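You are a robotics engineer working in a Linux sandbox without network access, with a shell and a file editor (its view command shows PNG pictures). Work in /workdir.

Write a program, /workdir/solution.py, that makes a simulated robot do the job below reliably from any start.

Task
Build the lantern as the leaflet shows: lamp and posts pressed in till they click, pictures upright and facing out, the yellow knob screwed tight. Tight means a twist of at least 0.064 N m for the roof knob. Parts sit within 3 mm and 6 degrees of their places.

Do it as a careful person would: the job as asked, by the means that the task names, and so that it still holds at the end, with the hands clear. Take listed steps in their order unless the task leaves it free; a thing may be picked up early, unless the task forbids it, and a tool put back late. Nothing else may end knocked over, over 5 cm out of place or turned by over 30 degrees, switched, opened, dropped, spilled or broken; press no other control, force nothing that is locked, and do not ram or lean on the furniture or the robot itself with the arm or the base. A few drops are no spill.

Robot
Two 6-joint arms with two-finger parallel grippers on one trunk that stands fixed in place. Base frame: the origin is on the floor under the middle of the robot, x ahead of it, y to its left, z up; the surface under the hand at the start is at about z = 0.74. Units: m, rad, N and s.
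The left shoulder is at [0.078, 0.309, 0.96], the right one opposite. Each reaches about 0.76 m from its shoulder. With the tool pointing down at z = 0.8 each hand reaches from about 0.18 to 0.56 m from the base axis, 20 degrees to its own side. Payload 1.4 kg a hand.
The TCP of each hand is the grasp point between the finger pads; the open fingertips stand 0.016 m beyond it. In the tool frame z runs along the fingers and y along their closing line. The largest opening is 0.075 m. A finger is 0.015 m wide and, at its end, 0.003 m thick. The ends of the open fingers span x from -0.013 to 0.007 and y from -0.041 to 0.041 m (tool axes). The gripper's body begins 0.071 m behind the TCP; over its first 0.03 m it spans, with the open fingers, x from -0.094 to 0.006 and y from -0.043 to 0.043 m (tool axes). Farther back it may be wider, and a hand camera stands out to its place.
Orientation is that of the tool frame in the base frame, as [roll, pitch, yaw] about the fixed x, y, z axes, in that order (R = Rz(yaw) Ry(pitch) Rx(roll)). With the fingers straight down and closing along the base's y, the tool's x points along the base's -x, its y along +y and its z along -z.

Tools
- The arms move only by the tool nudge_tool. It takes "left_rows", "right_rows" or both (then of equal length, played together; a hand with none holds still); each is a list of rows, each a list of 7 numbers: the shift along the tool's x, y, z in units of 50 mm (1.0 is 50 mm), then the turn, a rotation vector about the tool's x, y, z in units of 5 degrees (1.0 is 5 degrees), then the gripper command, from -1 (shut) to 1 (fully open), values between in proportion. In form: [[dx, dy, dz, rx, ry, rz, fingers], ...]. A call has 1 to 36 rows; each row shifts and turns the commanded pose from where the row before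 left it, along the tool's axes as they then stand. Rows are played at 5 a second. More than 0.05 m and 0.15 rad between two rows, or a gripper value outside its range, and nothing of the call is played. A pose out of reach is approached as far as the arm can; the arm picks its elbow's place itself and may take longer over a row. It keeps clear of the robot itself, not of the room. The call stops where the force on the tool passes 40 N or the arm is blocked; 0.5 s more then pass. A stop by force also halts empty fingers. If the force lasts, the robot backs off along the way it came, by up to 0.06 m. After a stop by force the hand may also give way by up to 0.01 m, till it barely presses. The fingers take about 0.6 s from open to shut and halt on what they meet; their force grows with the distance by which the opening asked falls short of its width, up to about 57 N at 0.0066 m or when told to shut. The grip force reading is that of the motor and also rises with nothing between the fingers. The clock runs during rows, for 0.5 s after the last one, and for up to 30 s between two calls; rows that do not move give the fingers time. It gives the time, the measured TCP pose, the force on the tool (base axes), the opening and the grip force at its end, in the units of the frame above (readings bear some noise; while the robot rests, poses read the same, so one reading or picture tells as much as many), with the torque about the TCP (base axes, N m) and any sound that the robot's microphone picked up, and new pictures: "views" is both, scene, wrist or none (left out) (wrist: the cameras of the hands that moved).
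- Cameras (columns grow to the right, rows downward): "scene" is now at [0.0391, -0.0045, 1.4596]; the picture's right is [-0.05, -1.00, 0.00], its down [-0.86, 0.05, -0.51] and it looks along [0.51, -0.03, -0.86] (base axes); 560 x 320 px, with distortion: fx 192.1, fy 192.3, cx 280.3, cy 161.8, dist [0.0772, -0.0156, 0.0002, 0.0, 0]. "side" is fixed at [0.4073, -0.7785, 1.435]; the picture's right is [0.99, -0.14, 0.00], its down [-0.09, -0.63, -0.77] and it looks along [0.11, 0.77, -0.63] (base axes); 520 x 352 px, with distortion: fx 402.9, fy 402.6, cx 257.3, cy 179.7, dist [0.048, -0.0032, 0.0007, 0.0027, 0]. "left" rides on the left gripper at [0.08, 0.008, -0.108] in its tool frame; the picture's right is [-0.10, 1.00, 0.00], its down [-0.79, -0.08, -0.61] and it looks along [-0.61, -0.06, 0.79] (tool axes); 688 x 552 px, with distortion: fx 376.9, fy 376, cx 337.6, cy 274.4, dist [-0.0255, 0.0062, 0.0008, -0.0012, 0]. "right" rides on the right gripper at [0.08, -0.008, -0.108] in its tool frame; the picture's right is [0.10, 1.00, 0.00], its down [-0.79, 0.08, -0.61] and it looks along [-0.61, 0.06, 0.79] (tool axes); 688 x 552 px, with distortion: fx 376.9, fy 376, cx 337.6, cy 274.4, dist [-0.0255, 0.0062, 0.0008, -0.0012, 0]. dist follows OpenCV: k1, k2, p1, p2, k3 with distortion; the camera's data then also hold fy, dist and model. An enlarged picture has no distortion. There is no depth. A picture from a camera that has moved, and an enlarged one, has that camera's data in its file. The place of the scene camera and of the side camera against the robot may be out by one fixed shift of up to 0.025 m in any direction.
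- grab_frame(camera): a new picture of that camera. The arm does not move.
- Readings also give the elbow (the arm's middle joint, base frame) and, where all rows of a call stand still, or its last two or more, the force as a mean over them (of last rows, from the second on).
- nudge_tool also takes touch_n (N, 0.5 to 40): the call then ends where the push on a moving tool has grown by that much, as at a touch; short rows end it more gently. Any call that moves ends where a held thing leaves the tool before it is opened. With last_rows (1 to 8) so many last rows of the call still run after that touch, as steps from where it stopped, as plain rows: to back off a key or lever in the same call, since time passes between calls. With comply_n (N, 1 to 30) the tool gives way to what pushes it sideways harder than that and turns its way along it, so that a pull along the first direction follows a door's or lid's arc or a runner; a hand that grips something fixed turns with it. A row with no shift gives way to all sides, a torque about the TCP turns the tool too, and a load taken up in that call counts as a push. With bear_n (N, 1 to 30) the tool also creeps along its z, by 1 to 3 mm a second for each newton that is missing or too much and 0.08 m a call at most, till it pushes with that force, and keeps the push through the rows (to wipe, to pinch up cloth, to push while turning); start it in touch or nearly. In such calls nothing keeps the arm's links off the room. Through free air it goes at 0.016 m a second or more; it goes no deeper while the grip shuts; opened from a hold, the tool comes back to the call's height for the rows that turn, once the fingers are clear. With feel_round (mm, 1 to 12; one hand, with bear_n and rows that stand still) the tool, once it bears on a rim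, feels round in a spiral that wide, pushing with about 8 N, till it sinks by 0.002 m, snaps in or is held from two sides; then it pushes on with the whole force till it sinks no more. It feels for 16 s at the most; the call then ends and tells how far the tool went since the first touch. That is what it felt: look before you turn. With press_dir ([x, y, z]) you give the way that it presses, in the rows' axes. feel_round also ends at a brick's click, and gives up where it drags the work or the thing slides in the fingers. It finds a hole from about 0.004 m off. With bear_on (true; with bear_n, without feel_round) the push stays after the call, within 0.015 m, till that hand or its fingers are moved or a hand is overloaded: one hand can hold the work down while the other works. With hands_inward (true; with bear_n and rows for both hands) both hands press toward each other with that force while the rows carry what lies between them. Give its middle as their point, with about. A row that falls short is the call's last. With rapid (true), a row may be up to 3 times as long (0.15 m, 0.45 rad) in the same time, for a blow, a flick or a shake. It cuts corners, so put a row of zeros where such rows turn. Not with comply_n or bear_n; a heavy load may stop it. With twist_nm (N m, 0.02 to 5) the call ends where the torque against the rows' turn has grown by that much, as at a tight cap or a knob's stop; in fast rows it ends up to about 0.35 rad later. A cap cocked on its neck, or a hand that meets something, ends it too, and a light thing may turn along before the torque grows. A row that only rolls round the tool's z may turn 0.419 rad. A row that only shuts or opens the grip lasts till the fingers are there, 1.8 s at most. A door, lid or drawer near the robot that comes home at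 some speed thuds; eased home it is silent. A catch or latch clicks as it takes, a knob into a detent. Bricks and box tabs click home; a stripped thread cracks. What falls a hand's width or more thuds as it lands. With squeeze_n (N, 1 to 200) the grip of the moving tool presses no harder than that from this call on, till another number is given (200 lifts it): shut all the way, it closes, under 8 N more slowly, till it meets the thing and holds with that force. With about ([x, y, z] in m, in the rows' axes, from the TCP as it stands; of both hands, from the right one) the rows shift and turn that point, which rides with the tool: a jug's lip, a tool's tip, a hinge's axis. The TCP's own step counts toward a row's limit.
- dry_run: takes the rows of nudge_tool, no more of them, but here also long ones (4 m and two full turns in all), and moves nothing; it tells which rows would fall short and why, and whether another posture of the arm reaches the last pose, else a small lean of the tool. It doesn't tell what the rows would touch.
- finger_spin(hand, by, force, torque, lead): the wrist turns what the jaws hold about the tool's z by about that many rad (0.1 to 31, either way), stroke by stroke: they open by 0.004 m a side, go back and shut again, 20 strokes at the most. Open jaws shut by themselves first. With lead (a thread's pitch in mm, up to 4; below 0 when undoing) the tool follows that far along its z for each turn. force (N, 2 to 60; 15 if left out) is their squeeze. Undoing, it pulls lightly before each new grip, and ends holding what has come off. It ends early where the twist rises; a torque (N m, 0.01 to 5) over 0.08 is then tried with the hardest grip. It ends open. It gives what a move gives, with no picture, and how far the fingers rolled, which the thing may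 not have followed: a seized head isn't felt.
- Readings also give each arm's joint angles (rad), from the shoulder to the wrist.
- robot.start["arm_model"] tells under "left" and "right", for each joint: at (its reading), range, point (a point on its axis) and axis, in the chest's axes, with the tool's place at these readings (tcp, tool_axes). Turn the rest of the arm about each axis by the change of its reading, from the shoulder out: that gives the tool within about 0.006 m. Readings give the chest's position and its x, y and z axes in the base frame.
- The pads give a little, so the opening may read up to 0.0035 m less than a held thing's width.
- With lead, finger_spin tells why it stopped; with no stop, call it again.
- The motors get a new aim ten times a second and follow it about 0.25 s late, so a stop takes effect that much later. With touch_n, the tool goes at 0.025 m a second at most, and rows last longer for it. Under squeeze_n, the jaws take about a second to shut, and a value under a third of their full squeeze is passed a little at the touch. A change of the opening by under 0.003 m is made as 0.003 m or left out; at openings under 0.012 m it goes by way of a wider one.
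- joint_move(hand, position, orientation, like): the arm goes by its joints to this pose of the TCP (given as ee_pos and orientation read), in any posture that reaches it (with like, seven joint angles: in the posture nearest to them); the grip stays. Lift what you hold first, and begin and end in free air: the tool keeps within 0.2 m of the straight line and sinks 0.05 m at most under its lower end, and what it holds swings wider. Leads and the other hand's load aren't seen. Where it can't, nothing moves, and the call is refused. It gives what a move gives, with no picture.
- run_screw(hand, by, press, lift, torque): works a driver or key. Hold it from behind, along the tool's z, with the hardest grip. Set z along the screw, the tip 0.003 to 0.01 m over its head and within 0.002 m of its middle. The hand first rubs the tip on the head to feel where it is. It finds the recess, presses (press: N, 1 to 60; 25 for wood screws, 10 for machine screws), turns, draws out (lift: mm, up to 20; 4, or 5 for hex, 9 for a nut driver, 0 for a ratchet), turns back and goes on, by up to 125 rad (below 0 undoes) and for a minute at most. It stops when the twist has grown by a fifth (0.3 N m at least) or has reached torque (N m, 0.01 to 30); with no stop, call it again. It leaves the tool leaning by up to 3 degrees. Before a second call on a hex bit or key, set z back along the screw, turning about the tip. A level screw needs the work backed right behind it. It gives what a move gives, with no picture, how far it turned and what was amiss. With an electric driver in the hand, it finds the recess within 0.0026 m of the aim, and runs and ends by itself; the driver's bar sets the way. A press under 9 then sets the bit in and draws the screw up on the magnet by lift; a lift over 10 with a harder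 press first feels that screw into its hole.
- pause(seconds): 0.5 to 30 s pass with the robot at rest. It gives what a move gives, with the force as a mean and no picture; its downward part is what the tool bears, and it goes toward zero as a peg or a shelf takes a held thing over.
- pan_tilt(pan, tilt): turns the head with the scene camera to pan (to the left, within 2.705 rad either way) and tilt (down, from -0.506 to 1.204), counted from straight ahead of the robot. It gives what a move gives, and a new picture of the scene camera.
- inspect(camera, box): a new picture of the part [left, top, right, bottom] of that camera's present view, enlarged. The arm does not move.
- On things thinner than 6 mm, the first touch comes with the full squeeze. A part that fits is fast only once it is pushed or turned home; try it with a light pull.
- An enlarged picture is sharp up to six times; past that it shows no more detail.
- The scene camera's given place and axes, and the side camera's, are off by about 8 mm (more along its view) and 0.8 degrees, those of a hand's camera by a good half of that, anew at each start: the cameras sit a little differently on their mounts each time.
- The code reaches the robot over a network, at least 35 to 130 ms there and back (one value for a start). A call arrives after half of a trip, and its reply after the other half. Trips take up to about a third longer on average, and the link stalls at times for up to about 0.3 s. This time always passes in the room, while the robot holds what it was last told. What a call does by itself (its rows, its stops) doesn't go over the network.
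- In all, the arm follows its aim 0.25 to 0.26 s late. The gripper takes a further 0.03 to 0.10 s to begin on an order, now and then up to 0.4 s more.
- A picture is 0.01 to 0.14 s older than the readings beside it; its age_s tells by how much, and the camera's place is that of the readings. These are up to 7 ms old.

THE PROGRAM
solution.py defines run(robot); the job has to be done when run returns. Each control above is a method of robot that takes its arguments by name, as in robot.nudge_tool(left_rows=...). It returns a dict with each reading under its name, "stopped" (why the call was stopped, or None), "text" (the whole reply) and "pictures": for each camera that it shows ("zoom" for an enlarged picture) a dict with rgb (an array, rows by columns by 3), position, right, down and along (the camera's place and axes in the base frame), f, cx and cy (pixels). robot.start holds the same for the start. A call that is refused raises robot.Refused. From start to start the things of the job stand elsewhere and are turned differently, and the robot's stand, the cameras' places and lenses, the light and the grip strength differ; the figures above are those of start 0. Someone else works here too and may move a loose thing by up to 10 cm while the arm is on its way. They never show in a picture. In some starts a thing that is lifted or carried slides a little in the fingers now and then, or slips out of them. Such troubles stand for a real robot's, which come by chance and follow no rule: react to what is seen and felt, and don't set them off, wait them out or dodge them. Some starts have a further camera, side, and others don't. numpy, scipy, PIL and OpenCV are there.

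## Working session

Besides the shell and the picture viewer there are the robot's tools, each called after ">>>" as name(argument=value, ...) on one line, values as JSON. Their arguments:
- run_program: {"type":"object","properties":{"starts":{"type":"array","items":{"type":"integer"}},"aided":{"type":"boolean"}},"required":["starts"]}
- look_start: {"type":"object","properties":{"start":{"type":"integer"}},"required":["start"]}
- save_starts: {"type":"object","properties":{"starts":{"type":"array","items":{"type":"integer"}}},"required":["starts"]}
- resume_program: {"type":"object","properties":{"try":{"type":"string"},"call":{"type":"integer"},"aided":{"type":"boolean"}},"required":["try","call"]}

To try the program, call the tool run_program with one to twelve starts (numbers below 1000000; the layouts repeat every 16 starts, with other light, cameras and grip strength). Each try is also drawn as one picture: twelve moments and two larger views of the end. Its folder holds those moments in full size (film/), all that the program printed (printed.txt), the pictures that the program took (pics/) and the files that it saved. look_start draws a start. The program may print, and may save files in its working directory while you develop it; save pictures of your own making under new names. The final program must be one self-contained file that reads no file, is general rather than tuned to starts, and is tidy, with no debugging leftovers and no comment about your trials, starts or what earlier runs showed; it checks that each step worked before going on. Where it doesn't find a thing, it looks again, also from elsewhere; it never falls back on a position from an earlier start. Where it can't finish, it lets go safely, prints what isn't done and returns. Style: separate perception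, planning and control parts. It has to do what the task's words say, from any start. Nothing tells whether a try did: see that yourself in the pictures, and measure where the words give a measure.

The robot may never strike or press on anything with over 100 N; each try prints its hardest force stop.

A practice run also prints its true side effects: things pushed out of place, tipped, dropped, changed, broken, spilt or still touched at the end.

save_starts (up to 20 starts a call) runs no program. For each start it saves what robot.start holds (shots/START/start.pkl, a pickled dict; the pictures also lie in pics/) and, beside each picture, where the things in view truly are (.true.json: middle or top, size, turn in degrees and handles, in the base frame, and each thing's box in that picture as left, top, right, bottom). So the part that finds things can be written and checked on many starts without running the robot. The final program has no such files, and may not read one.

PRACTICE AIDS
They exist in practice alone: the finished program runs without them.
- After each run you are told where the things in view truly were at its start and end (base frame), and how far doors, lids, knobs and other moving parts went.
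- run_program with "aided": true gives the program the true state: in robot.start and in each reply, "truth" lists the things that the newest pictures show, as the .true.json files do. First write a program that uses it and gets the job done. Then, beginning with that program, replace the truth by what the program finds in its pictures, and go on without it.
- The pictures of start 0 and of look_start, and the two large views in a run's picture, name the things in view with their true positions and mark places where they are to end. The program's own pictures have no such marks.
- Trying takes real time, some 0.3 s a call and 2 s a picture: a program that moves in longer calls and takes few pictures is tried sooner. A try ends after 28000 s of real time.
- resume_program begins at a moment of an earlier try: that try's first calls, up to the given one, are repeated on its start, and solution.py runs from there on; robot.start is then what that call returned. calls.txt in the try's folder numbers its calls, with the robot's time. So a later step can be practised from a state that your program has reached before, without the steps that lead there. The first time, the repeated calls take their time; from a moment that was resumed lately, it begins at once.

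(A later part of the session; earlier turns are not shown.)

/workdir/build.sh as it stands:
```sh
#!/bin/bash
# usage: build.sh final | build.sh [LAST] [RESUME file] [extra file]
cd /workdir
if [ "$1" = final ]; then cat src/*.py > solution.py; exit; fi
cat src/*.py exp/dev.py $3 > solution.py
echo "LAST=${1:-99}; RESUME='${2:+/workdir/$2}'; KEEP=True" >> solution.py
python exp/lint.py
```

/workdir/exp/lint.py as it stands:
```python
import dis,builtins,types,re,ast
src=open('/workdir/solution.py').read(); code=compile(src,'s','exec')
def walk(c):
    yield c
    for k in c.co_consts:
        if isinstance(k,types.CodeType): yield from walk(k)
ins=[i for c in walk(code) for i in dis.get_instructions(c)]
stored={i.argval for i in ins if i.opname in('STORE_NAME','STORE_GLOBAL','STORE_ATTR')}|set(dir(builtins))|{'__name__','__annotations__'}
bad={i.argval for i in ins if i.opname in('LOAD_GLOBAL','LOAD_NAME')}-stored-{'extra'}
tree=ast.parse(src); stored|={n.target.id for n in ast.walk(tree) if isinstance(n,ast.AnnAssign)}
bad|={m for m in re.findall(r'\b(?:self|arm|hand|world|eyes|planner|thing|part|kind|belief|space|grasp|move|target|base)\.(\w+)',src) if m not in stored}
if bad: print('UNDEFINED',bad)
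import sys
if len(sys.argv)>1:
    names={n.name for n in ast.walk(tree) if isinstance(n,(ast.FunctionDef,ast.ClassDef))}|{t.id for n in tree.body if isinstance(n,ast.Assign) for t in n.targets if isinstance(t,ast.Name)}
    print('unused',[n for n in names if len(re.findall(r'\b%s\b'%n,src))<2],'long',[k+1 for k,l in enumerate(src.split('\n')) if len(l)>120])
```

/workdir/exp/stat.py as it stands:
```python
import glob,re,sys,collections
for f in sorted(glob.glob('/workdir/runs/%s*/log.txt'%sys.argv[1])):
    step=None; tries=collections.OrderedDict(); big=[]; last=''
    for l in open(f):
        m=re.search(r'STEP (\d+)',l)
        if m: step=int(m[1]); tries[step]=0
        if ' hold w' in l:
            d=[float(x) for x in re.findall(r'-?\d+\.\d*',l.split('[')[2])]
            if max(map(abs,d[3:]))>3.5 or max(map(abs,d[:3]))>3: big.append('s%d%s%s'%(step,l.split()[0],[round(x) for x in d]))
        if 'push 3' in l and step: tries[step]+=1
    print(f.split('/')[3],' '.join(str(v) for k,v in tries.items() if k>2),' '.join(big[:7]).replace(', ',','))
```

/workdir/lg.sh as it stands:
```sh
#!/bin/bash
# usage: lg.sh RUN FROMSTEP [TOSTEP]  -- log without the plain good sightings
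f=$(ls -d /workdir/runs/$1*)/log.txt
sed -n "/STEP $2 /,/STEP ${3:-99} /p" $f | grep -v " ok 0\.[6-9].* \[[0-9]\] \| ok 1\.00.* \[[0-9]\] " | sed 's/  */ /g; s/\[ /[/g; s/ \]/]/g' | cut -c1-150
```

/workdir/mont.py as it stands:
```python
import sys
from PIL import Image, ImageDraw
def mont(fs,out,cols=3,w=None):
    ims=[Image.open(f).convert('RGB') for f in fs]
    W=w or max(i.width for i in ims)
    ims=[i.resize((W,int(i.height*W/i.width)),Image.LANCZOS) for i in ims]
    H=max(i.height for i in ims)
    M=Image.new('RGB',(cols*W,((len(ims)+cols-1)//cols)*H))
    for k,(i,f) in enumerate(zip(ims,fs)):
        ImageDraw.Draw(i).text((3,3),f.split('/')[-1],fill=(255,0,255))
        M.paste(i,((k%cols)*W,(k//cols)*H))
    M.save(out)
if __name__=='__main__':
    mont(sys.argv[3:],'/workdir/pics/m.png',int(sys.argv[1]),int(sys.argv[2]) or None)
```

```bash
cd /workdir && ./build.sh
```

```text
(no output)
```

>>> run_program(starts=[22,24,25,28,30,31,27,16,18,20,26,29])

```text
start 22: the program ran to its end; ended at 1482 s after 660 calls; force stops 0; side effects: none; picture: runs/039_start22/film.png
truly, at the start (base frame, m): lantern base middle [0.489, -0.047, 0.753], turned -81.0 degrees; picture panel middle [0.5, -0.23, 0.789], turned -90.0 degrees; picture panel middle [0.56, -0.23, 0.789], turned -90.0 degrees; picture panel middle [0.5, -0.34, 0.789], turned -90.0 degrees; picture panel middle [0.56, -0.34, 0.789], turned -90.0 degrees; lantern roof middle [0.361, -0.308, 0.772], turned 60.0 degrees; corner post middle [0.53, 0.245, 0.798], turned -90.0 degrees; corner post middle [0.53, 0.195, 0.798], turned -90.0 degrees; corner post middle [0.53, 0.145, 0.798], turned -90.0 degrees; corner post middle [0.53, 0.095, 0.798], turned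 -90.0 degrees; candle lamp middle [0.352, 0.312, 0.758], turned -111.0 degrees; roof knob middle [0.331, -0.109, 0.752], turned -93.0 degrees
truly, at the end (base frame, m): lantern base middle [0.307, -0.103, 0.753], turned -86.0 degrees; picture panel middle [0.304, -0.061, 0.811], turned -176.0 degrees; picture panel middle [0.265, -0.106, 0.811], turned -86.0 degrees; picture panel middle [0.309, -0.145, 0.811], turned 4.0 degrees; picture panel middle [0.349, -0.1, 0.811], turned 94.0 degrees; lantern roof middle [0.307, -0.103, 0.883], turned 4.0 degrees; corner post middle [0.352, -0.142, 0.806], turned -175.0 degrees; corner post middle [0.268, -0.148, 0.806], turned -176.0 degrees; corner post middle [0.346, -0.058, 0.806], turned -175.0 degrees; corner post middle [0.262, -0.064, 0.806], turned -175.0 degrees; candle lamp middle [0.307, -0.103, 0.783], turned 94.0 degrees; roof knob middle [0.307, -0.103, 0.921], turned 72.0 degrees
END real 1759s cpu 49s

start 24: the program ran to its end; ended at 1573 s after 697 calls; force stops 0; side effects: none; picture: runs/039_start24/film.png
truly, at the start (base frame, m): lantern base middle [0.329, -0.02, 0.753], turned 112.0 degrees; picture panel middle [0.45, -0.18, 0.789], turned -90.0 degrees; picture panel middle [0.51, -0.18, 0.789], turned -90.0 degrees; picture panel middle [0.45, -0.29, 0.789], turned -90.0 degrees; picture panel middle [0.51, -0.29, 0.789], turned -90.0 degrees; lantern roof middle [0.301, -0.24, 0.772], turned -48.0 degrees; corner post middle [0.48, 0.295, 0.798], turned -90.0 degrees; corner post middle [0.48, 0.245, 0.798], turned -90.0 degrees; corner post middle [0.48, 0.195, 0.798], turned -90.0 degrees; corner post middle [0.48, 0.145, 0.798], turned -90.0 degrees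; candle lamp middle [0.48, 0.034, 0.758], turned -94.0 degrees; roof knob middle [0.478, -0.061, 0.752], turned 3.0 degrees; leaflet middle [0.709, 0.004, 0.873], turned -99.0 degrees
truly, at the end (base frame, m): lantern base middle [0.265, -0.066, 0.753], turned 111.0 degrees; picture panel middle [0.25, -0.027, 0.811], turned -159.0 degrees; picture panel middle [0.304, -0.051, 0.811], turned 111.0 degrees; picture panel middle [0.28, -0.105, 0.811], turned 21.0 degrees; picture panel middle [0.226, -0.081, 0.811], turned -69.0 degrees; lantern roof middle [0.265, -0.066, 0.883], turned 110.0 degrees; corner post middle [0.211, -0.042, 0.806], turned 111.0 degrees; corner post middle [0.241, -0.121, 0.806], turned 111.0 degrees; corner post middle [0.319, -0.091, 0.806], turned -159.0 degrees; corner post middle [0.289, -0.012, 0.806], turned -159.0 degrees; candle lamp middle [0.265, -0.066, 0.783], turned 112.0 degrees; roof knob middle [0.265, -0.066, 0.921], turned -69.0 degrees; cap block middle [0.37, -0.78, 0.755], turned -90.0 degrees
Setback: the roof is not where it was
END real 1940s cpu 60s

start 25: the program ran to its end; ended at 1477 s after 677 calls; force stops 0; side effects: none; picture: runs/039_start25/film.png
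truly, at the start (base frame, m): lantern base middle [0.308, 0.043, 0.753], turned -23.0 degrees; picture panel middle [0.45, -0.18, 0.789], turned -90.0 degrees; picture panel middle [0.51, -0.18, 0.789], turned -90.0 degrees; picture panel middle [0.45, -0.29, 0.789], turned -90.0 degrees; picture panel middle [0.51, -0.29, 0.789], turned -90.0 degrees; lantern roof middle [0.315, -0.209, 0.772], turned -117.0 degrees; corner post middle [0.48, 0.295, 0.798], turned -90.0 degrees; corner post middle [0.48, 0.245, 0.798], turned -90.0 degrees; corner post middle [0.48, 0.195, 0.798], turned -90.0 degrees; corner post middle [0.48, 0.145, 0.798], turned -90.0 degrees; candle lamp middle [0.583, 0.38, 0.758], turned -85.0 degrees; roof knob middle [0.576, 0.308, 0.752], turned -37.0 degrees; cap block middle [0.37, -0.78, 0.755], turned -90.0 degrees
truly, at the end (base frame, m): lantern base middle [0.269, -0.085, 0.753], turned -3.0 degrees; picture panel middle [0.272, -0.042, 0.811], turned 177.0 degrees; picture panel middle [0.228, -0.082, 0.811], turned -93.0 degrees; picture panel middle [0.267, -0.127, 0.811], turned -3.0 degrees; picture panel middle [0.311, -0.087, 0.811], turned 86.0 degrees; lantern roof middle [0.27, -0.085, 0.883], turned -4.0 degrees; corner post middle [0.225, -0.124, 0.806], turned 177.0 degrees; corner post middle [0.309, -0.129, 0.806], turned 177.0 degrees; corner post middle [0.23, -0.04, 0.806], turned 177.0 degrees; corner post middle [0.314, -0.045, 0.806], turned 177.0 degrees; candle lamp middle [0.269, -0.085, 0.783], turned -93.0 degrees; roof knob middle [0.27, -0.085, 0.921], turned -132.0 degrees; cap block middle [0.37, -0.78, 0.755], turned -90.0 degrees
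Setback: the roof is not where it was
END real 1758s cpu 60s

start 28: the program ran to its end; ended at 900 s after 488 calls; force stops 0; side effects: none; picture: runs/039_start28/film.png
truly, at the start (base frame, m): lantern base middle [0.47, -0.229, 0.753], turned -103.0 degrees; picture panel middle [0.45, -0.38, 0.789], turned -90.0 degrees; picture panel middle [0.51, -0.38, 0.789], turned -90.0 degrees; picture panel middle [0.45, -0.49, 0.789], turned -90.0 degrees; picture panel middle [0.51, -0.49, 0.789], turned -90.0 degrees; lantern roof middle [0.304, -0.249, 0.772], turned 9.0 degrees; corner post middle [0.48, 0.095, 0.798], turned -90.0 degrees; corner post middle [0.48, 0.045, 0.798], turned -90.0 degrees; corner post middle [0.48, -0.005, 0.798], turned -90.0 degrees; corner post middle [0.48, -0.055, 0.798], turned -90.0 degrees; candle lamp middle [0.51, 0.199, 0.758], turned 23.0 degrees; roof knob middle [0.334, 0.065, 0.752], turned -14.0 degrees
truly, at the end (base frame, m): lantern base middle [0.47, -0.229, 0.753], turned -103.0 degrees; picture panel middle [0.45, -0.38, 0.789], turned -90.0 degrees; picture panel middle [0.51, -0.38, 0.789], turned -90.0 degrees; picture panel middle [0.45, -0.49, 0.789], turned -90.0 degrees; picture panel middle [0.51, -0.49, 0.789], turned -90.0 degrees; lantern roof middle [0.304, -0.249, 0.772], turned 9.0 degrees; corner post middle [0.48, 0.095, 0.798], turned -90.0 degrees; corner post middle [0.48, 0.045, 0.798], turned -90.0 degrees; corner post middle [0.48, -0.005, 0.798], turned -90.0 degrees; corner post middle [0.48, -0.055, 0.798], turned -90.0 degrees; candle lamp middle [0.412, 0.218, 0.765], turned 91.0 degrees; roof knob middle [0.334, 0.065, 0.752], turned -14.0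 degrees
Setback: the lamp does not come to hand
Setback: the lamp does not come to hand
Setback: the lamp is nowhere to be seen
Setback: the lamp is nowhere to be seen
Setback: the lamp is nowhere to be seen
Setback: the lamp is nowhere to be seen
GAVE UP the lamp
END real 867s cpu 103s

start 30: the program ran to its end; ended at 1549 s after 693 calls; force stops 0; side effects: none; picture: runs/039_start30/film.png
truly, at the start (base frame, m): lantern base middle [0.311, 0.011, 0.753], turned -161.0 degrees; picture panel middle [0.45, -0.13, 0.789], turned -90.0 degrees; picture panel middle [0.51, -0.13, 0.789], turned -90.0 degrees; picture panel middle [0.45, -0.24, 0.789], turned -90.0 degrees; picture panel middle [0.51, -0.24, 0.789], turned -90.0 degrees; lantern roof middle [0.309, -0.231, 0.772], turned -114.0 degrees; corner post middle [0.48, 0.345, 0.798], turned -90.0 degrees; corner post middle [0.48, 0.295, 0.798], turned -90.0 degrees; corner post middle [0.48, 0.245, 0.798], turned -90.0 degrees; corner post middle [0.48, 0.195, 0.798], turned -90.0 degrees; candle lamp middle [0.531, 0.287, 0.758], turned 47.0 degrees; roof knob middle [0.242, 0.135, 0.752], turned -54.0 degrees; leaflet middle [0.724, 0.032, 0.873], turned -89.0 degrees
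truly, at the end (base frame, m): lantern base middle [0.273, -0.082, 0.753], turned 179.0 degrees; picture panel middle [0.273, -0.041, 0.811], turned 179.0 degrees; picture panel middle [0.315, -0.083, 0.811], turned 89.0 degrees; picture panel middle [0.231, -0.082, 0.811], turned -91.0 degrees; picture panel middle [0.272, -0.124, 0.811], turned -1.0 degrees; lantern roof middle [0.273, -0.082, 0.883], turned -1.0 degrees; corner post middle [0.314, -0.125, 0.806], turned 179.0 degrees; corner post middle [0.23, -0.124, 0.806], turned 179.0 degrees; corner post middle [0.232, -0.04, 0.806], turned 179.0 degrees; corner post middle [0.316, -0.041, 0.806], turned 179.0 degrees; candle lamp middle [0.273, -0.082, 0.783], turned -1.0 degrees; roof knob middle [0.273, -0.082, 0.921], turned -64.0 degrees; cap block middle [0.37, -0.73, 0.755], turned -90.0 degrees
END real 1881s cpu 61s

start 31: the program ran to its end; ended at 1594 s after 702 calls; force stops 0; side effects: none; picture: runs/039_start31/film.png
truly, at the start (base frame, m): lantern base middle [0.485, -0.007, 0.753], turned 141.0 degrees; picture panel middle [0.45, -0.18, 0.789], turned -90.0 degrees; picture panel middle [0.51, -0.18, 0.789], turned -90.0 degrees; picture panel middle [0.45, -0.29, 0.789], turned -90.0 degrees; picture panel middle [0.51, -0.29, 0.789], turned -90.0 degrees; lantern roof middle [0.298, -0.231, 0.772], turned -79.0 degrees; corner post middle [0.48, 0.295, 0.798], turned -90.0 degrees; corner post middle [0.48, 0.245, 0.798], turned -90.0 degrees; corner post middle [0.48, 0.195, 0.798], turned -90.0 degrees; corner post middle [0.48, 0.145, 0.798], turned -90.0 degrees; candle lamp middle [0.35, 0.339, 0.758], turned -46.0 degrees; roof knob middle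 [0.576, 0.229, 0.752], turned -52.0 degrees
truly, at the end (base frame, m): lantern base middle [0.283, -0.086, 0.753], turned 126.0 degrees; picture panel middle [0.317, -0.061, 0.811], turned 126.0 degrees; picture panel middle [0.25, -0.11, 0.811], turned -54.0 degrees; picture panel middle [0.259, -0.052, 0.811], turned -144.0 degrees; picture panel middle [0.308, -0.119, 0.811], turned 36.0 degrees; lantern roof middle [0.283, -0.086, 0.883], turned -144.0 degrees; corner post middle [0.274, -0.144, 0.806], turned 129.0 degrees; corner post middle [0.225, -0.077, 0.806], turned 128.0 degrees; corner post middle [0.342, -0.095, 0.806], turned -143.0 degrees; corner post middle [0.292, -0.027, 0.806], turned -143.0 degrees; candle lamp middle [0.283, -0.086, 0.783], turned 127.0 degrees; roof knob middle [0.283, -0.086, 0.921], turned -46.0 degrees; cap block middle [0.37, -0.78, 0.755], turned -90.0 degrees
Setback: the right arm was stopped: stopped in row 16 (right hand): the held thing left the tool; the commanded pose is now the measured one
END real 1956s cpu 56s

start 27: the program ran to its end; ended at 628 s after 331 calls; force stops 0; side effects: none; picture: runs/039_start27/film.png
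truly, at the start (base frame, m): lantern base middle [0.475, -0.212, 0.753], turned 42.0 degrees; picture panel middle [0.45, -0.38, 0.789], turned -90.0 degrees; picture panel middle [0.51, -0.38, 0.789], turned -90.0 degrees; picture panel middle [0.45, -0.49, 0.789], turned -90.0 degrees; picture panel middle [0.51, -0.49, 0.789], turned -90.0 degrees; lantern roof middle [0.314, -0.46, 0.772], turned -147.0 degrees; corner post middle [0.48, 0.095, 0.798], turned -90.0 degrees; corner post middle [0.48, 0.045, 0.798], turned -90.0 degrees; corner post middle [0.48, -0.005, 0.798], turned -90.0 degrees; corner post middle [0.48, -0.055, 0.798], turned -90.0 degrees; candle lamp middle [0.271, -0.21, 0.758], turned -17.0 degrees; roof knob middle [0.273, -0.064, 0.752], turned -30.0 degrees
truly, at the end (base frame, m): lantern base middle [0.231, -0.041, 0.753], turned 62.0 degrees; picture panel middle [0.45, -0.38, 0.789], turned -90.0 degrees; picture panel middle [0.51, -0.38, 0.789], turned -90.0 degrees; picture panel middle [0.45, -0.49, 0.789], turned -90.0 degrees; picture panel middle [0.51, -0.49, 0.789], turned -90.0 degrees; lantern roof middle [0.314, -0.46, 0.772], turned -147.0 degrees; corner post middle [0.48, 0.095, 0.798], turned -90.0 degrees; corner post middle [0.214, 0.016, 0.806], turned 62.0 degrees; corner post middle [0.249, -0.098, 0.806], turned 152.0 degrees; corner post middle [0.288, -0.023, 0.806], turned -28.0 degrees; candle lamp middle [0.231, -0.041, 0.783], turned -119.0 degrees; roof knob middle [0.299, -0.26, 0.752], turned 60.0 degrees
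Setback: the lamp is not where it was
Setback: no way to bring the post to its place
Setback: no way to bring the post to its place
Setback: no way to bring the post to its place
Setback: no way to bring the post to its place
Setback: no way to bring the post to its place
Setback: no way to bring the post to its place
GAVE UP post 4
END real 661s cpu 34s

start 16: the program ran to its end; ended at 1375 s after 613 calls; force stops 0; side effects: none; picture: runs/039_start16/film.png
truly, at the start (base frame, m): lantern base middle [0.39, -0.094, 0.753], turned 53.0 degrees; picture panel middle [0.5, -0.28, 0.789], turned -90.0 degrees; picture panel middle [0.56, -0.28, 0.789], turned -90.0 degrees; picture panel middle [0.5, -0.39, 0.789], turned -90.0 degrees; picture panel middle [0.56, -0.39, 0.789], turned -90.0 degrees; lantern roof middle [0.356, -0.31, 0.772], turned -94.0 degrees; corner post middle [0.53, 0.195, 0.798], turned -90.0 degrees; corner post middle [0.53, 0.145, 0.798], turned -90.0 degrees; corner post middle [0.53, 0.095, 0.798], turned -90.0 degrees; corner post middle [0.53, 0.045, 0.798], turned -90.0 degrees; candle lamp middle [0.374, 0.146, 0.758], turned -130.0 degrees; roof knob middle [0.608, 0.269, 0.752], turned 148.0 degrees; leaflet middle [0.73, -0.107, 0.873], turned -74.0 degrees
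truly, at the end (base frame, m): lantern base middle [0.313, -0.101, 0.753], turned 73.0 degrees; picture panel middle [0.273, -0.088, 0.811], turned -107.0 degrees; picture panel middle [0.326, -0.06, 0.811], turned 163.0 degrees; picture panel middle [0.302, -0.141, 0.811], turned -17.0 degrees; picture panel middle [0.353, -0.112, 0.811], turned 73.0 degrees; lantern roof middle [0.313, -0.101, 0.883], turned -17.0 degrees; corner post middle [0.342, -0.153, 0.806], turned 164.0 degrees; corner post middle [0.366, -0.073, 0.806], turned -107.0 degrees; corner post middle [0.261, -0.129, 0.806], turned 163.0 degrees; corner post middle [0.285, -0.048, 0.806], turned 164.0 degrees; candle lamp middle [0.313, -0.101, 0.783], turned 163.0 degrees; roof knob middle [0.313, -0.101, 0.921], turned 15.0 degrees
END real 1659s cpu 49s

start 18: the program ran to its end; ended at 1407 s after 631 calls; force stops 0; side effects: none; picture: runs/039_start18/film.png
truly, at the start (base frame, m): lantern base middle [0.345, -0.028, 0.753], turned -36.0 degrees; picture panel middle [0.45, -0.18, 0.789], turned -90.0 degrees; picture panel middle [0.51, -0.18, 0.789], turned -90.0 degrees; picture panel middle [0.45, -0.29, 0.789], turned -90.0 degrees; picture panel middle [0.51, -0.29, 0.789], turned -90.0 degrees; lantern roof middle [0.337, -0.291, 0.772], turned -97.0 degrees; corner post middle [0.48, 0.295, 0.798], turned -90.0 degrees; corner post middle [0.48, 0.245, 0.798], turned -90.0 degrees; corner post middle [0.48, 0.195, 0.798], turned -90.0 degrees; corner post middle [0.48, 0.145, 0.798], turned -90.0 degrees; candle lamp middle [0.487, 0.035, 0.758], turned 89.0 degrees; roof knob middle [0.587, 0.259, 0.752], turned 145.0 degrees; cap block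 middle [0.37, -0.78, 0.755], turned -90.0 degrees
truly, at the end (base frame, m): lantern base middle [0.288, -0.095, 0.753], turned -16.0 degrees; picture panel middle [0.3, -0.055, 0.811], turned 164.0 degrees; picture panel middle [0.328, -0.107, 0.811], turned 74.0 degrees; picture panel middle [0.247, -0.084, 0.811], turned -106.0 degrees; picture panel middle [0.277, -0.136, 0.811], turned -16.0 degrees; lantern roof middle [0.288, -0.095, 0.883], turned -106.0 degrees; corner post middle [0.317, -0.147, 0.806], turned 165.0 degrees; corner post middle [0.236, -0.124, 0.806], turned 165.0 degrees; corner post middle [0.34, -0.066, 0.806], turned -105.0 degrees; corner post middle [0.259, -0.044, 0.806], turned 164.0 degrees; candle lamp middle [0.288, -0.095, 0.783], turned 165.0 degrees; roof knob middle [0.288, -0.095, 0.921], turned -41.0 degrees; cap block middle [0.37, -0.78, 0.755], turned -90.0 degrees
END real 1653s cpu 54s

start 20: the program ran to its end; ended at 1391 s after 627 calls; force stops 0; side effects: none; picture: runs/039_start20/film.png
truly, at the start (base frame, m): lantern base middle [0.463, -0.048, 0.753], turned -108.0 degrees; picture panel middle [0.45, -0.23, 0.789], turned -90.0 degrees; picture panel middle [0.51, -0.23, 0.789], turned -90.0 degrees; picture panel middle [0.45, -0.34, 0.789], turned -90.0 degrees; picture panel middle [0.51, -0.34, 0.789], turned -90.0 degrees; lantern roof middle [0.297, -0.314, 0.772], turned -150.0 degrees; corner post middle [0.48, 0.245, 0.798], turned -90.0 degrees; corner post middle [0.48, 0.195, 0.798], turned -90.0 degrees; corner post middle [0.48, 0.145, 0.798], turned -90.0 degrees; corner post middle [0.48, 0.095, 0.798], turned -90.0 degrees; candle lamp middle [0.374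, 0.312, 0.758], turned 142.0 degrees; roof knob middle [0.281, -0.07, 0.752], turned -121.0 degrees; leaflet middle [0.698, 0.043, 0.873], turned -79.0 degrees
truly, at the end (base frame, m): lantern base middle [0.295, -0.098, 0.753], turned -128.0 degrees; picture panel middle [0.262, -0.072, 0.811], turned -128.0 degrees; picture panel middle [0.321, -0.065, 0.811], turned 142.0 degrees; picture panel middle [0.328, -0.123, 0.811], turned 52.0 degrees; picture panel middle [0.269, -0.131, 0.811], turned -38.0 degrees; lantern roof middle [0.295, -0.098, 0.883], turned -38.0 degrees; corner post middle [0.302, -0.157, 0.806], turned -127.0 degrees; corner post middle [0.354, -0.09, 0.806], turned -127.0 degrees; corner post middle [0.236, -0.105, 0.806], turned 143.0 degrees; corner post middle [0.288, -0.039, 0.806], turned 143.0 degrees; candle lamp middle [0.295, -0.098, 0.783], turned 143.0 degrees; roof knob middle [0.295, -0.098, 0.921], turned 108.0 degrees
END real 1696s cpu 51s

start 26: the program ran to its end; ended at 1488 s after 667 calls; force stops 0; side effects: none; picture: runs/039_start26/film.png
truly, at the start (base frame, m): lantern base middle [0.383, -0.105, 0.753], turned 32.0 degrees; picture panel middle [0.5, -0.23, 0.789], turned -90.0 degrees; picture panel middle [0.56, -0.23, 0.789], turned -90.0 degrees; picture panel middle [0.5, -0.34, 0.789], turned -90.0 degrees; picture panel middle [0.56, -0.34, 0.789], turned -90.0 degrees; lantern roof middle [0.362, -0.361, 0.772], turned 134.0 degrees; corner post middle [0.53, 0.245, 0.798], turned -90.0 degrees; corner post middle [0.53, 0.195, 0.798], turned -90.0 degrees; corner post middle [0.53, 0.145, 0.798], turned -90.0 degrees; corner post middle [0.53, 0.095, 0.798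], turned -90.0 degrees; candle lamp middle [0.566, 0.017, 0.758], turned 177.0 degrees; roof knob middle [0.404, 0.228, 0.752], turned 44.0 degrees; leaflet middle [0.724, -0.15, 0.873], turned -90.0 degrees
truly, at the end (base frame, m): lantern base middle [0.308, -0.093, 0.753], turned 6.0 degrees; picture panel middle [0.303, -0.051, 0.811], turned -174.0 degrees; picture panel middle [0.349, -0.088, 0.811], turned 96.0 degrees; picture panel middle [0.312, -0.135, 0.811], turned 6.0 degrees; picture panel middle [0.266, -0.097, 0.811], turned -84.0 degrees; lantern roof middle [0.308, -0.092, 0.883], turned 96.0 degrees; corner post middle [0.354, -0.13, 0.806], turned -173.0 degrees; corner post middle [0.27, -0.139, 0.806], turned -173.0 degrees; corner post middle [0.345, -0.047, 0.806], turned -173.0 degrees; corner post middle [0.261, -0.055, 0.806], turned -174.0 degrees; candle lamp middle [0.308, -0.093, 0.783], turned 96.0 degrees; roof knob middle [0.308, -0.092, 0.921], turned -65.0 degrees
END real 1851s cpu 57s

start 29: the program ran to its end; ended at 1501 s after 680 calls; force stops 1, the hardest at 40 N; side effects: none; picture: runs/039_start29/film.png
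truly, at the start (base frame, m): lantern base middle [0.383, -0.08, 0.753], turned 161.0 degrees; picture panel middle [0.45, -0.28, 0.789], turned -90.0 degrees; picture panel middle [0.51, -0.28, 0.789], turned -90.0 degrees; picture panel middle [0.45, -0.39, 0.789], turned -90.0 degrees; picture panel middle [0.51, -0.39, 0.789], turned -90.0 degrees; lantern roof middle [0.286, -0.352, 0.772], turned 168.0 degrees; corner post middle [0.48, 0.195, 0.798], turned -90.0 degrees; corner post middle [0.48, 0.145, 0.798], turned -90.0 degrees; corner post middle [0.48, 0.095, 0.798], turned -90.0 degrees; corner post middle [0.48, 0.045, 0.798], turned -90.0 degrees; candle lamp middle [0.253, -0.192, 0.758], turned -81.0 degrees; roof knob middle [0.305, 0.107, 0.752], turned -14.0 degrees; leaflet middle [0.674, -0.184, 0.873], turned -82.0 degrees
truly, at the end (base frame, m): lantern base middle [0.296, -0.094, 0.753], turned 135.0 degrees; picture panel middle [0.266, -0.065, 0.811], turned -135.0 degrees; picture panel middle [0.266, -0.124, 0.811], turned -46.0 degrees; picture panel middle [0.326, -0.124, 0.811], turned 45.0 degrees; picture panel middle [0.326, -0.065, 0.811], turned 135.0 degrees; lantern roof middle [0.296, -0.094, 0.883], turned 135.0 degrees; corner post middle [0.296, -0.154, 0.806], turned 138.0 degrees; corner post middle [0.237, -0.094, 0.806], turned 137.0 degrees; corner post middle [0.355, -0.094, 0.806], turned -133.0 degrees; corner post middle [0.296, -0.035, 0.806], turned 135.0 degrees; candle lamp middle [0.296, -0.094, 0.783], turned 135.0 degrees; roof knob middle [0.296, -0.094, 0.921], turned 172.0 degrees
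Setback: the lamp has not clicked
END real 1785s cpu 61s
```

```bash
cd /workdir && ./lg.sh 039_start28 3 | grep -v settle | cut -c1-170 | head -120
```

```text
[35] STEP 3 the lamp real 79s
[43] PLAN lamp from [501.6 199.6 758.2] left w38 c=0.4 tilt -7 yaw 23 -> [384.4 213.3 758.2] STAGE 6.2s
[55] closed 37.1 
[57] hold w 37.1 [0.1 -0.1 0.2 0.1 0. -0.1] [True]
[59] hold w 37.1 [0. -0. 0. 0. 0. 0.] [True]
[69] v033 scene lamp NOT SEEN 1.00/22 [] [0.6 -1.1 -0.] [-0.2 -0.1 -0.]
[73] PLAN lamp from [400.5 217.4 758.3] left w38 c=0.3 tilt 0 yaw 23 -> [316.5 200.3 758.4] STAGE 7.7s
[83] closed 36.8 
[85] hold w 36.8 [-0.3 -0.1 -0. -0.2 -0.1 -0.1] [True]
[87] hold w 36.8 [-0. -0. 0. 0. 0. -0.] [True]
[101] PLAN lamp from [330.8 187.8 758.3] left w38 c=0.3 tilt 0 yaw -38 -> [316.6 200.4 758.4] STAGE 7.7s
[110] closed 37.1 
[112] hold w 36.8 [-0.1 -0.1 0.2 -0.1 -0.1 0.] [True]
[114] hold w 36.8 [-0. -0. 0. -0. 0. 0.] [True]
[128] PLAN lamp from [330.3 189.2 758.3] left w38 c=0.3 tilt 0 yaw -38 -> [316.7 200.5 758.4] STAGE 5.9s
[138] closed 36.8 
[140] hold w 36.8 [0. -0.1 0.1 -0.1 0. -0.1] [True]
[142] hold w 36.8 [0. -0. -0. 0. 0. -0.] [True]
[148] SETBACK the lamp does not come to hand
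[160] PLAN lamp from [328.9 189.9 758.3] left w38 c=0.4 tilt -15 yaw -39 -> [384.1 213.9 758.3] STAGE 5.9s
[169] closed 36.5 
[171] hold w 36.5 [-0. -0.1 0.3 0.1 -0.1 0.1] [True]
[173] hold w 36.5 [-0. 0. 0.1 0. 0. 0.] [True]
[187] PLAN lamp from [400.6 220.1 758.2] left w38 c=0.3 tilt 0 yaw 21 -> [314.2 183.8 758.3] STAGE 6.8s
[197] closed 37.1 
[199] hold w 37.1 [-0.1 -0.1 -0.1 -0.1 -0. -0.1] [True]
[201] hold w 37.1 [0. 0. -0. -0. -0. -0.] [True]
[211] v084 scene lamp NOT SEEN 1.00/23 [] [0.3 -0.1 0.1] [-0. 0.1 0.]
[215] PLAN lamp from [328.8 188.7 758.4] left w38 c=6.3 tilt -0 yaw 22 -> [390.6 143.3 758.3] STAGE 4.6s
[224] closed 37.1 
[226] hold w 37.1 [-0.2 -0.1 -0. 0.1 0.1 -0.2] [True]
[229] hold w 37.1 [-0. 0. 0. 0. 0. 0.] [True]
[239] v094 scene lamp NOT SEEN 0.00/0 [] [0. 0. 0.] [0. 0. 0.]
[243] PLAN lamp from [378. 128. 758.3] left w38 c=0.3 tilt -0 yaw 51 -> [336. 174.1 758.4] STAGE 8.0s
[253] closed 37.1 
[255] hold w 37.1 [-1.2 -0.1 -0.6 0.1 -0.3 -0.1] [True]
[258] hold w 37.1 [-0.1 0. 0. 0. 0.1 -0.] [True]
[264] SETBACK the lamp does not come to hand
[276] PLAN lamp from [328.9 189.4 758.3] left w38 c=5.4 tilt -52 yaw -70 -> [400. 220. 749.] STAGE 3.5s
[285] v108 left lamp ok 0.58/28 [2] [0.6 -1.1 0.1] [-0.2 -0.1 0.]
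[290] closed 36.5 
[292] v109 left lamp NOT SEEN 0.58/22 [] [0.2 -0.1 0.1] [0. -0. -0.]
[293] hold w 36.5 [-1. -0.2 1.3 -0.3 0.2 -0.2] [True]
[296] hold w 36.5 [1.2 0. -1.2 -0. -0.5 1.] [True]
[302] v112 left lamp NOT SEEN 0.44/21 [] [3.6 -7.5 0.5] [-2.1 -0.5 1.5]
[308] v116 find scene lamp 0.45/33 [409.9 219. 762.3] yaw 126 tilt 90
[309] v117 find scene lamp 0.51/19 [709.2 -79.4 760.2] yaw 75 tilt 90
[310] v118 find scene lamp 0.51/19 [703.5 -78.9 765.7] yaw 94 tilt 90
[310] SEARCH lamp
[314] v119 find right lamp 0.08/3 [211. -628.7 772.6] yaw 50 tilt 90
[320] v120 find left lamp 0.25/17 [588.2 -83.9 771.7] yaw 6 tilt 90
[321] v121 find left lamp 0.28/18 [709.8 -62.1 766.2] yaw 130 tilt 89
[322] v122 find left lamp 0.19/9 [614.4 -90.2 757.9] yaw 24 tilt 88
[327] v123 find right lamp 0.10/11 [175.1 -611.8 766.1] yaw -11 tilt 90
[331] v124 find left lamp 0.42/25 [395.9 226.6 763.6] yaw -120 tilt 91
[332] v125 find left lamp 0.11/5 [614.9 -74.2 763.5] yaw -95 tilt 90
[333] v126 find left lamp 0.12/6 [596.6 -51.6 771.9] yaw -77 tilt 90
[341] v127 find right lamp 0.37/14 [732.3 -474.8 763.] yaw -78 tilt 90
[342] v128 find right lamp 0.29/10 [706.8 -479.9 765.1] yaw -84 tilt 90
[343] v129 find right lamp 0.53/10 [643.2 -484.6 752.] yaw 26 tilt 90
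[347] v130 find right lamp 0.30/19 [399.1 209.5 764.] yaw 101 tilt 90
[348] v131 find right lamp 0.35/27 [469.4 330.7 768.4] yaw 133 tilt 90
[349] v132 find right lamp 0.17/13 [345.8 329.7 766.4] yaw -167 tilt 89
[349] SETBACK the lamp is nowhere to be seen
[355] v133 find scene lamp 0.51/35 [396.5 210.4 762.5] yaw 134 tilt 89
[356] v134 find scene lamp 0.51/19 [709.1 -79.4 760.2] yaw 64 tilt 90
[357] v135 find scene lamp 0.51/19 [703.5 -78.9 765.7] yaw 95 tilt 90
[357] SEARCH lamp
[361] v136 find right lamp 0.08/3 [197.4 -636.9 772.5] yaw -39 tilt 90
[366] v137 find left lamp 0.23/15 [588.1 -83.7 771.6] yaw 10 tilt 90
[367] v138 find left lamp 0.28/18 [709.7 -61.9 766.3] yaw -134 tilt 89
[368] v139 find left lamp 0.24/15 [725.8 -84.3 749.7] yaw 142 tilt 88
[373] v140 find right lamp 0.22/11 [175. -615. 766.] yaw -173 tilt 90
[377] v141 find left lamp 0.46/27 [397.9 228.1 763.4] yaw -97 tilt 90
[378] v142 find left lamp 0.19/11 [604.6 -81.7 762.2] yaw 160 tilt 89
[379] v143 find left lamp 0.10/5 [585.9 -67.4 769.7] yaw 43 tilt 90
[387] v144 find right lamp 0.37/14 [732.2 -475.2 763.3] yaw -24 tilt 90
[388] v145 find right lamp 0.36/13 [713.1 -482.1 772.5] yaw 104 tilt 90
[389] v146 find right lamp 0.35/14 [751.1 -468.5 754.] yaw 106 tilt 90
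[393] v147 find right lamp 0.28/18 [398.2 209. 761.2] yaw 117 tilt 90
[394] v148 find right lamp 0.19/14 [345.8 330. 766.5] yaw -159 tilt 89
[395] v149 find right lamp 0.33/26 [469.1 331. 768.6] yaw 148 tilt 90
[395] SETBACK the lamp is nowhere to be seen
[401] v150 find scene lamp 0.52/34 [396.5 210.6 762.3] yaw 127 tilt 90
[402] v151 find scene lamp 0.51/19 [709.2 -79.4 760.2] yaw 68 tilt 90
[403] v152 find scene lamp 0.54/20 [703.6 -78.9 765.7] yaw 94 tilt 90
[403] SEARCH lamp
[407] v153 find right lamp 0.12/6 [178.6 -614.4 765.5] yaw -15 tilt 90
[412] v154 find left lamp 0.24/16 [588.3 -83.7 771.8] yaw 6 tilt 90
[413] v155 find left lamp 0.28/18 [709.5 -61.1 767.] yaw -141 tilt 89
[414] v156 find left lamp 0.16/10 [618.3 -90.8 757.] yaw -13 tilt 88
[419] v157 find right lamp 0.22/11 [174.8 -621.1 766.1] yaw -177 tilt 90
[423] v158 find left lamp 0.42/25 [398. 227.6 763.6] yaw -92 tilt 90
[424] v159 find left lamp 0.17/6 [612.2 -78.4 762.3] yaw 38 tilt 90
[425] v160 find left lamp 0.20/10 [583. -65.2 769.9] yaw 54 tilt 92
[433] v161 find right lamp 0.36/14 [736.7 -474. 761.5] yaw -78 tilt 90
[434] v162 find right lamp 0.31/11 [709. -480.1 765.4] yaw -23 tilt 90
[435] v163 find right lamp 0.33/13 [753.2 -468. 753.4] yaw 108 tilt 90
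[439] v164 find right lamp 0.34/22 [400. 211. 763.3] yaw -29 tilt 90
[440] v165 find right lamp 0.36/28 [482.9 321.7 768.9] yaw 141 tilt 90
[441] v166 find right lamp 0.32/20 [505.5 319.5 771.] yaw 87 tilt 90
[441] SETBACK the lamp is nowhere to be seen
[447] v167 find scene lamp 0.49/34 [396.5 210.4 762.5] yaw 134 tilt 89
[448] v168 find scene lamp 0.51/19 [709.1 -79.4 760.2] yaw 57 tilt 90
[449] v169 find scene lamp 0.51/19 [703.5 -78.9 765.7] yaw 95 tilt 90
[449] SEARCH lamp
[453] v170 find right lamp 0.20/11 [176.3 -616.2 766.6] yaw -172 tilt 90
[458] v171 find left lamp 0.27/18 [587.9 -83.3 771.4] yaw -16 tilt 90
[459] v172 find left lamp 0.31/20 [708.8 -60.4 766.8] yaw 170 tilt 88
[460] v173 find left lamp 0.25/15 [734.6 -81.6 746.3] yaw -14 tilt 91
[465] v174 find right lamp 0.24/12 [175.3 -618.7 766.5] yaw -171 tilt 90
[469] v175 find left lamp 0.44/26 [396.2 226.2 763.2] yaw -112 tilt 91
[470] v176 find left lamp 0.15/9 [608.5 -78.9 763.3] yaw 175 tilt 88
[471] v177 find left lamp 0.20/10 [583.2 -64.4 770.] yaw 50 tilt 92
[479] v178 find right lamp 0.33/16 [748.4 -484.3 762.4] yaw -108 tilt 88
[480] v179 find right lamp 0.35/13 [717.1 -480.9 770.9] yaw -81 tilt 90
[481] v180 find right lamp 0.52/11 [647.7 -485.7 755.] yaw 105 tilt 90
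[485] v181 find right lamp 0.30/19 [400.4 211.1 762.6] yaw 130 tilt 90
[486] v182 find right lamp 0.31/24 [468. 329.5 768.1] yaw 142 tilt 90
[487] v183 find right lamp 0.21/16 [347.4 327.5 768.2] yaw -60 tilt 92
```

```bash
cd /workdir && python exp/stat.py 039 | cut -c1-260; grep -h "PLAN\|STEP" runs/039_start27/log.txt | cut -c1-170; for d in runs/039_*; do echo $d $(grep wring $d/log.txt | sed 's/.*wring//; s/ moved//; s/mrad/|/' | tr -d '\n'); done
```

```text
039_start16 1 0 1 1 1 1 2 2 2 2 2 1 
039_start18 1 0 1 1 1 1 2 2 2 2 2 1 
039_start20 1 0 1 1 1 1 2 2 2 2 2 1 
039_start22 1 0 1 1 1 1 2 2 2 2 2 1 
039_start24 2 0 1 1 1 4 2 2 2 2 2 1 s11[419][5,0,5,0,-1,-1] s13[498][1,0,5,0,2,0]
039_start25 2 0 1 1 1 1 2 2 2 2 2 1 
039_start26 1 0 1 1 1 1 2 2 2 2 2 1 
039_start27 1 0 1 1 2 0 
039_start28 0 
039_start29 2 0 1 1 1 1 2 2 2 2 2 1 
039_start30 2 0 1 2 2 1 2 2 2 2 2 1 s3[58][0,-1,0,-5,0,1]
039_start31 1 0 1 1 1 1 2 2 2 2 2 1 s6[235][0,-1,0,1,1,4]
[0] STEP 0 looking over the table real 0s
[19] STEP 1 checking the arms real 28s
[36] STEP 2 finding the parts real 81s
[37] STEP 3 the lamp real 81s
[45]   PLAN lamp from [ 261.1 -208.2  758.4] right w38 c=2.3 tilt 15 yaw -17 -> [ 276.2 -243.4  758.5] STAGE 1.5s
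[73]   PLAN lamp from [ 279.  -259.2  758.4] right w38 c=1.3 tilt 35 yaw -77 -> [ 465.3 -210.6  765.5]  0.2s
[93]   PLAN lamp from [ 299.  -184.3  758.1] right w38 c=1.6 tilt 35 yaw -82 -> [ 465.3 -210.6  765.5]  0.1s
[118]   PLAN lamp from [ 464.9 -211.3  784.1] right w38 c=0.7 tilt -0 yaw -48 -> [ 464.8 -211.5  767.1]  0.1s
[136] STEP 4 the base real 252s
[142]   PLAN knob from [264.1 -63.7 752.7] right w25 c=0.6 tilt 15 yaw -29 -> [ 281.3 -275.5  752.6]  1.1s
[164]   PLAN lamp from [ 464.6 -211.   782.4] right w38 c=2.4 tilt 20 yaw -48 -> [220. -40. 766.]  0.2s
[187] STEP 5 post 1 real 351s
[188]   PLAN post from [469.4 -53.7 797.9] right w16 c=0.4 tilt -20 yaw -0 -> [277.4 -21.5 765.9]  0.3s
[217] STEP 6 post 2 real 418s
[218]   PLAN post from [470.   -3.4 797.7] left w16 c=0.6 tilt -20 yaw 0 -> [238.8 -95.7 766. ]  0.8s
[246] STEP 7 post 3 real 485s
[247]   PLAN post from [468.5  47.4 797.7] right w16 c=1.2 tilt -40 yaw 0 -> [202.2  17.8 765.9]  0.2s
[293]   PLAN post from [203.1  17.5 809. ] left w16 c=1.2 tilt -40 yaw -117 -> [202.7  17.6 769. ]  0.2s
[311] STEP 8 post 4 real 637s
runs/039_start16 0.13 5 | 0.16 2 | 0.19 0 | 0.20 0 |
runs/039_start18 0.11 6 | 0.19 0 | 0.18 0 | 0.18 0 |
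runs/039_start20 0.00 10 | 0.15 2 | 0.17 0 | 0.16 2 |
runs/039_start22 -0.10 9 | -0.09 5 | 0.11 4 | -0.04 9 | -0.06 11 | -0.05 10 | -0.12 14 | 0.04 9 | 0.01 12 | -0.01 14 | -0.14 19 | -0.01 14 | 0.06 4 | 0.16 1 | 0.20 0 | 0.20 0 |
runs/039_start24 -0.26 7 | 0.15 4 | -0.09 10 | 0.13 5 | 0.22 0 | 0.22 0 |
runs/039_start25 0.11 11 | 0.18 1 | 0.15 0 | 0.18 0 |
runs/039_start26 0.09 5 | 0.01 9 | -0.02 11 | -0.12 14 | 0.07 9 | 0.02 11 | -0.09 14 | 0.07 10 | 0.01 9 | 0.03 10 | -0.06 12 | -0.19 18 | 0.14 5 | 0.10 4 | 0.15 0 | 0.19 1 |
runs/039_start27
runs/039_start28
runs/039_start29 -0.05 5 | -0.15 9 | -0.33 18 | 0.03 8 | -0.07 9 | -0.45 19 | -0.09 8 | -0.20 12 | -0.24 9 | -0.16 5 | -0.04 7 | -0.17 4 | 0.15 4 | -0.01 1 | 0.19 0 | 0.17 2 |
runs/039_start30 0.07 14 | 0.05 13 | 0.08 10 | 0.14 6 | 0.15 7 | 0.13 9 | 0.17 8 | 0.03 15 | 0.08 14 | 0.05 12 | 0.11 13 | 0.09 12 | 0.03 10 | 0.10 7 | 0.19 2 | 0.21 0 |
runs/039_start31 0.13 5 | 0.18 4 | 0.20 0 | 0.20 0 |
```

```bash
cd /workdir && ls exp; python mont.py 4 400 runs/039_start28/v107* runs/039_start28/v109* runs/039_start28/v111* runs/039_start28/v112* runs/039_start28/v116* runs/039_start28/v124* runs/039_start28/v130* runs/039_start28/v033*; ./lg.sh 039_start29 3 4 | grep -v settle | cut -c1-170 | head -60
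```

```text
arm.py
bench.pkl
bench.py
colors.py
dbg.py
dev.py
dims.py
e1.py
e2.py
e3.py
e4.py
e5.py
e6.py
ed.py
fb.py
fd.py
ff.py
ff2.py
fk.py
fr.py
k.py
kin0.py
lampf.py
lampv.py
lib.py
lint.py
meas.py
p4.py
p5.py
rf.py
roll.py
sm.py
st.py
stat.py
sv.py
t_cal.py
t_noway.py
t_show.py
t_site.py
tw.py
x1.py
x2.py
x3.py
[35] STEP 3 the lamp real 78s
[43] PLAN lamp from [246.1 -190.7 758.2] left w38 c=2.5 tilt -20 yaw -81 -> [344. 194.1 758.3] STAGE 2.7s
[55] closed 37.0 
[57] hold w 37.0 [-0. -0.1 0. 0.3 -0.1 -0.4] [True]
[60] hold w 37.0 [0. -0. 0. -0. 0.1 0.1] [True]
[74] PLAN lamp from [352.4 208.8 758.5] left w38 c=1.3 tilt 35 yaw 70 -> [374.8 -77.3 765.9] 0.1s
[83] closed 37.0 
[85] hold w 37.0 [0.2 -0.1 -0.1 -0.3 0.1 -0.5] [True]
[88] watch [0. -0.6 20.6 0.3 0.3 -0.7] aside 0.7
[91] watch [0.8 0.1 12.2 0. -0.1 -0.8] aside 0.9
[93] push 3 [-1.2 -0.8 -1.]
[94] push 5 [-1.3 -0.5 -1.]
[95] watch [0.5 0.5 7.9 1.2 0. -1.1] aside 0.8
[97] watch [0.3 -0.1 1.6 0.6 1. -1.2] aside 0.2
[101] left True False [-0.1 0.2 1.7 0.2 0.5 0.1]
[101] PLAN lamp from [372.3 -75.4 784.6] right w38 c=0.6 tilt 1 yaw -19 -> [372.2 -75.3 767.6] 0.1s
[113] closed 37.0 
[114] push 6 [0.2 -0.4 -1.5]
[115] push 12 [-0.3 -0. -1.6]
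[116] push 17 [-0. -0.4 -0.8]
[117] push 22 [-0.1 0.3 -0.4]
[118] push 26 [-2. -1.3 -1.6]
[119] push 30 [-1.3 -1.1 -3.6]
[120] >> nudge_tool ['stops so far: 1, the hardest at 40 N', 'stopped in row 3 (right hand): the force on the tool passed its limit at 40 N (the readi
[121] >> joint_move ['stops so far: 1, the hardest at 40 N']
[121] SETBACK the right arm was stopped: stopped in row 3 (right hand): the force on the tool 
[122] >> nudge_tool ['stops so far: 1, the hardest at 40 N']
[123] >> nudge_tool ['stops so far: 1, the hardest at 40 N']
[124] >> nudge_tool ['stops so far: 1, the hardest at 40 N']
[125] left True False [-0.3 -0.2 1.8 0. -0. -0.2]
[125] SETBACK the lamp has not clicked
[126] >> pause ['stops so far: 1, the hardest at 40 N']
[127] >> joint_move ['stops so far: 1, the hardest at 40 N']
[128] >> nudge_tool ['stops so far: 1, the hardest at 40 N']
[128] PLAN lamp from [372.1 -75.8 784.8] right w38 c=0.6 tilt -0 yaw 71 -> [372. -75.8 767.8] 0.2s
[129] >> nudge_tool ['stops so far: 1, the hardest at 40 N']
[130] >> nudge_tool ['stops so far: 1, the hardest at 40 N']
[132] >> nudge_tool ['stops so far: 1, the hardest at 40 N']
[133] >> nudge_tool ['stops so far: 1, the hardest at 40 N']
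[134] >> nudge_tool ['stops so far: 1, the hardest at 40 N']
[135] >> nudge_tool ['stops so far: 1, the hardest at 40 N']
[137] >> nudge_tool ['stops so far: 1, the hardest at 40 N']
[138] >> nudge_tool ['stops so far: 1, the hardest at 40 N']
[138] closed 35.3 
[139] >> nudge_tool ['stops so far: 1, the hardest at 40 N']
[139] push 6 [-0.6 0.8 -1.]
[140] >> nudge_tool ['heard: snap', 'stops so far: 1, the hardest at 40 N']
[140] push 12 [-0.6 0.8 -2.]
[141] >> nudge_tool ['stops so far: 1, the hardest at 40 N']
[142] >> nudge_tool ['stops so far: 1, the hardest at 40 N']
[143] >> nudge_tool ['stops so far: 1, the hardest at 40 N']
[144] left True True [-0. -0.1 0.5 -0.1 -0. -0.1]
[144] STEP 4 the base real 288s
```

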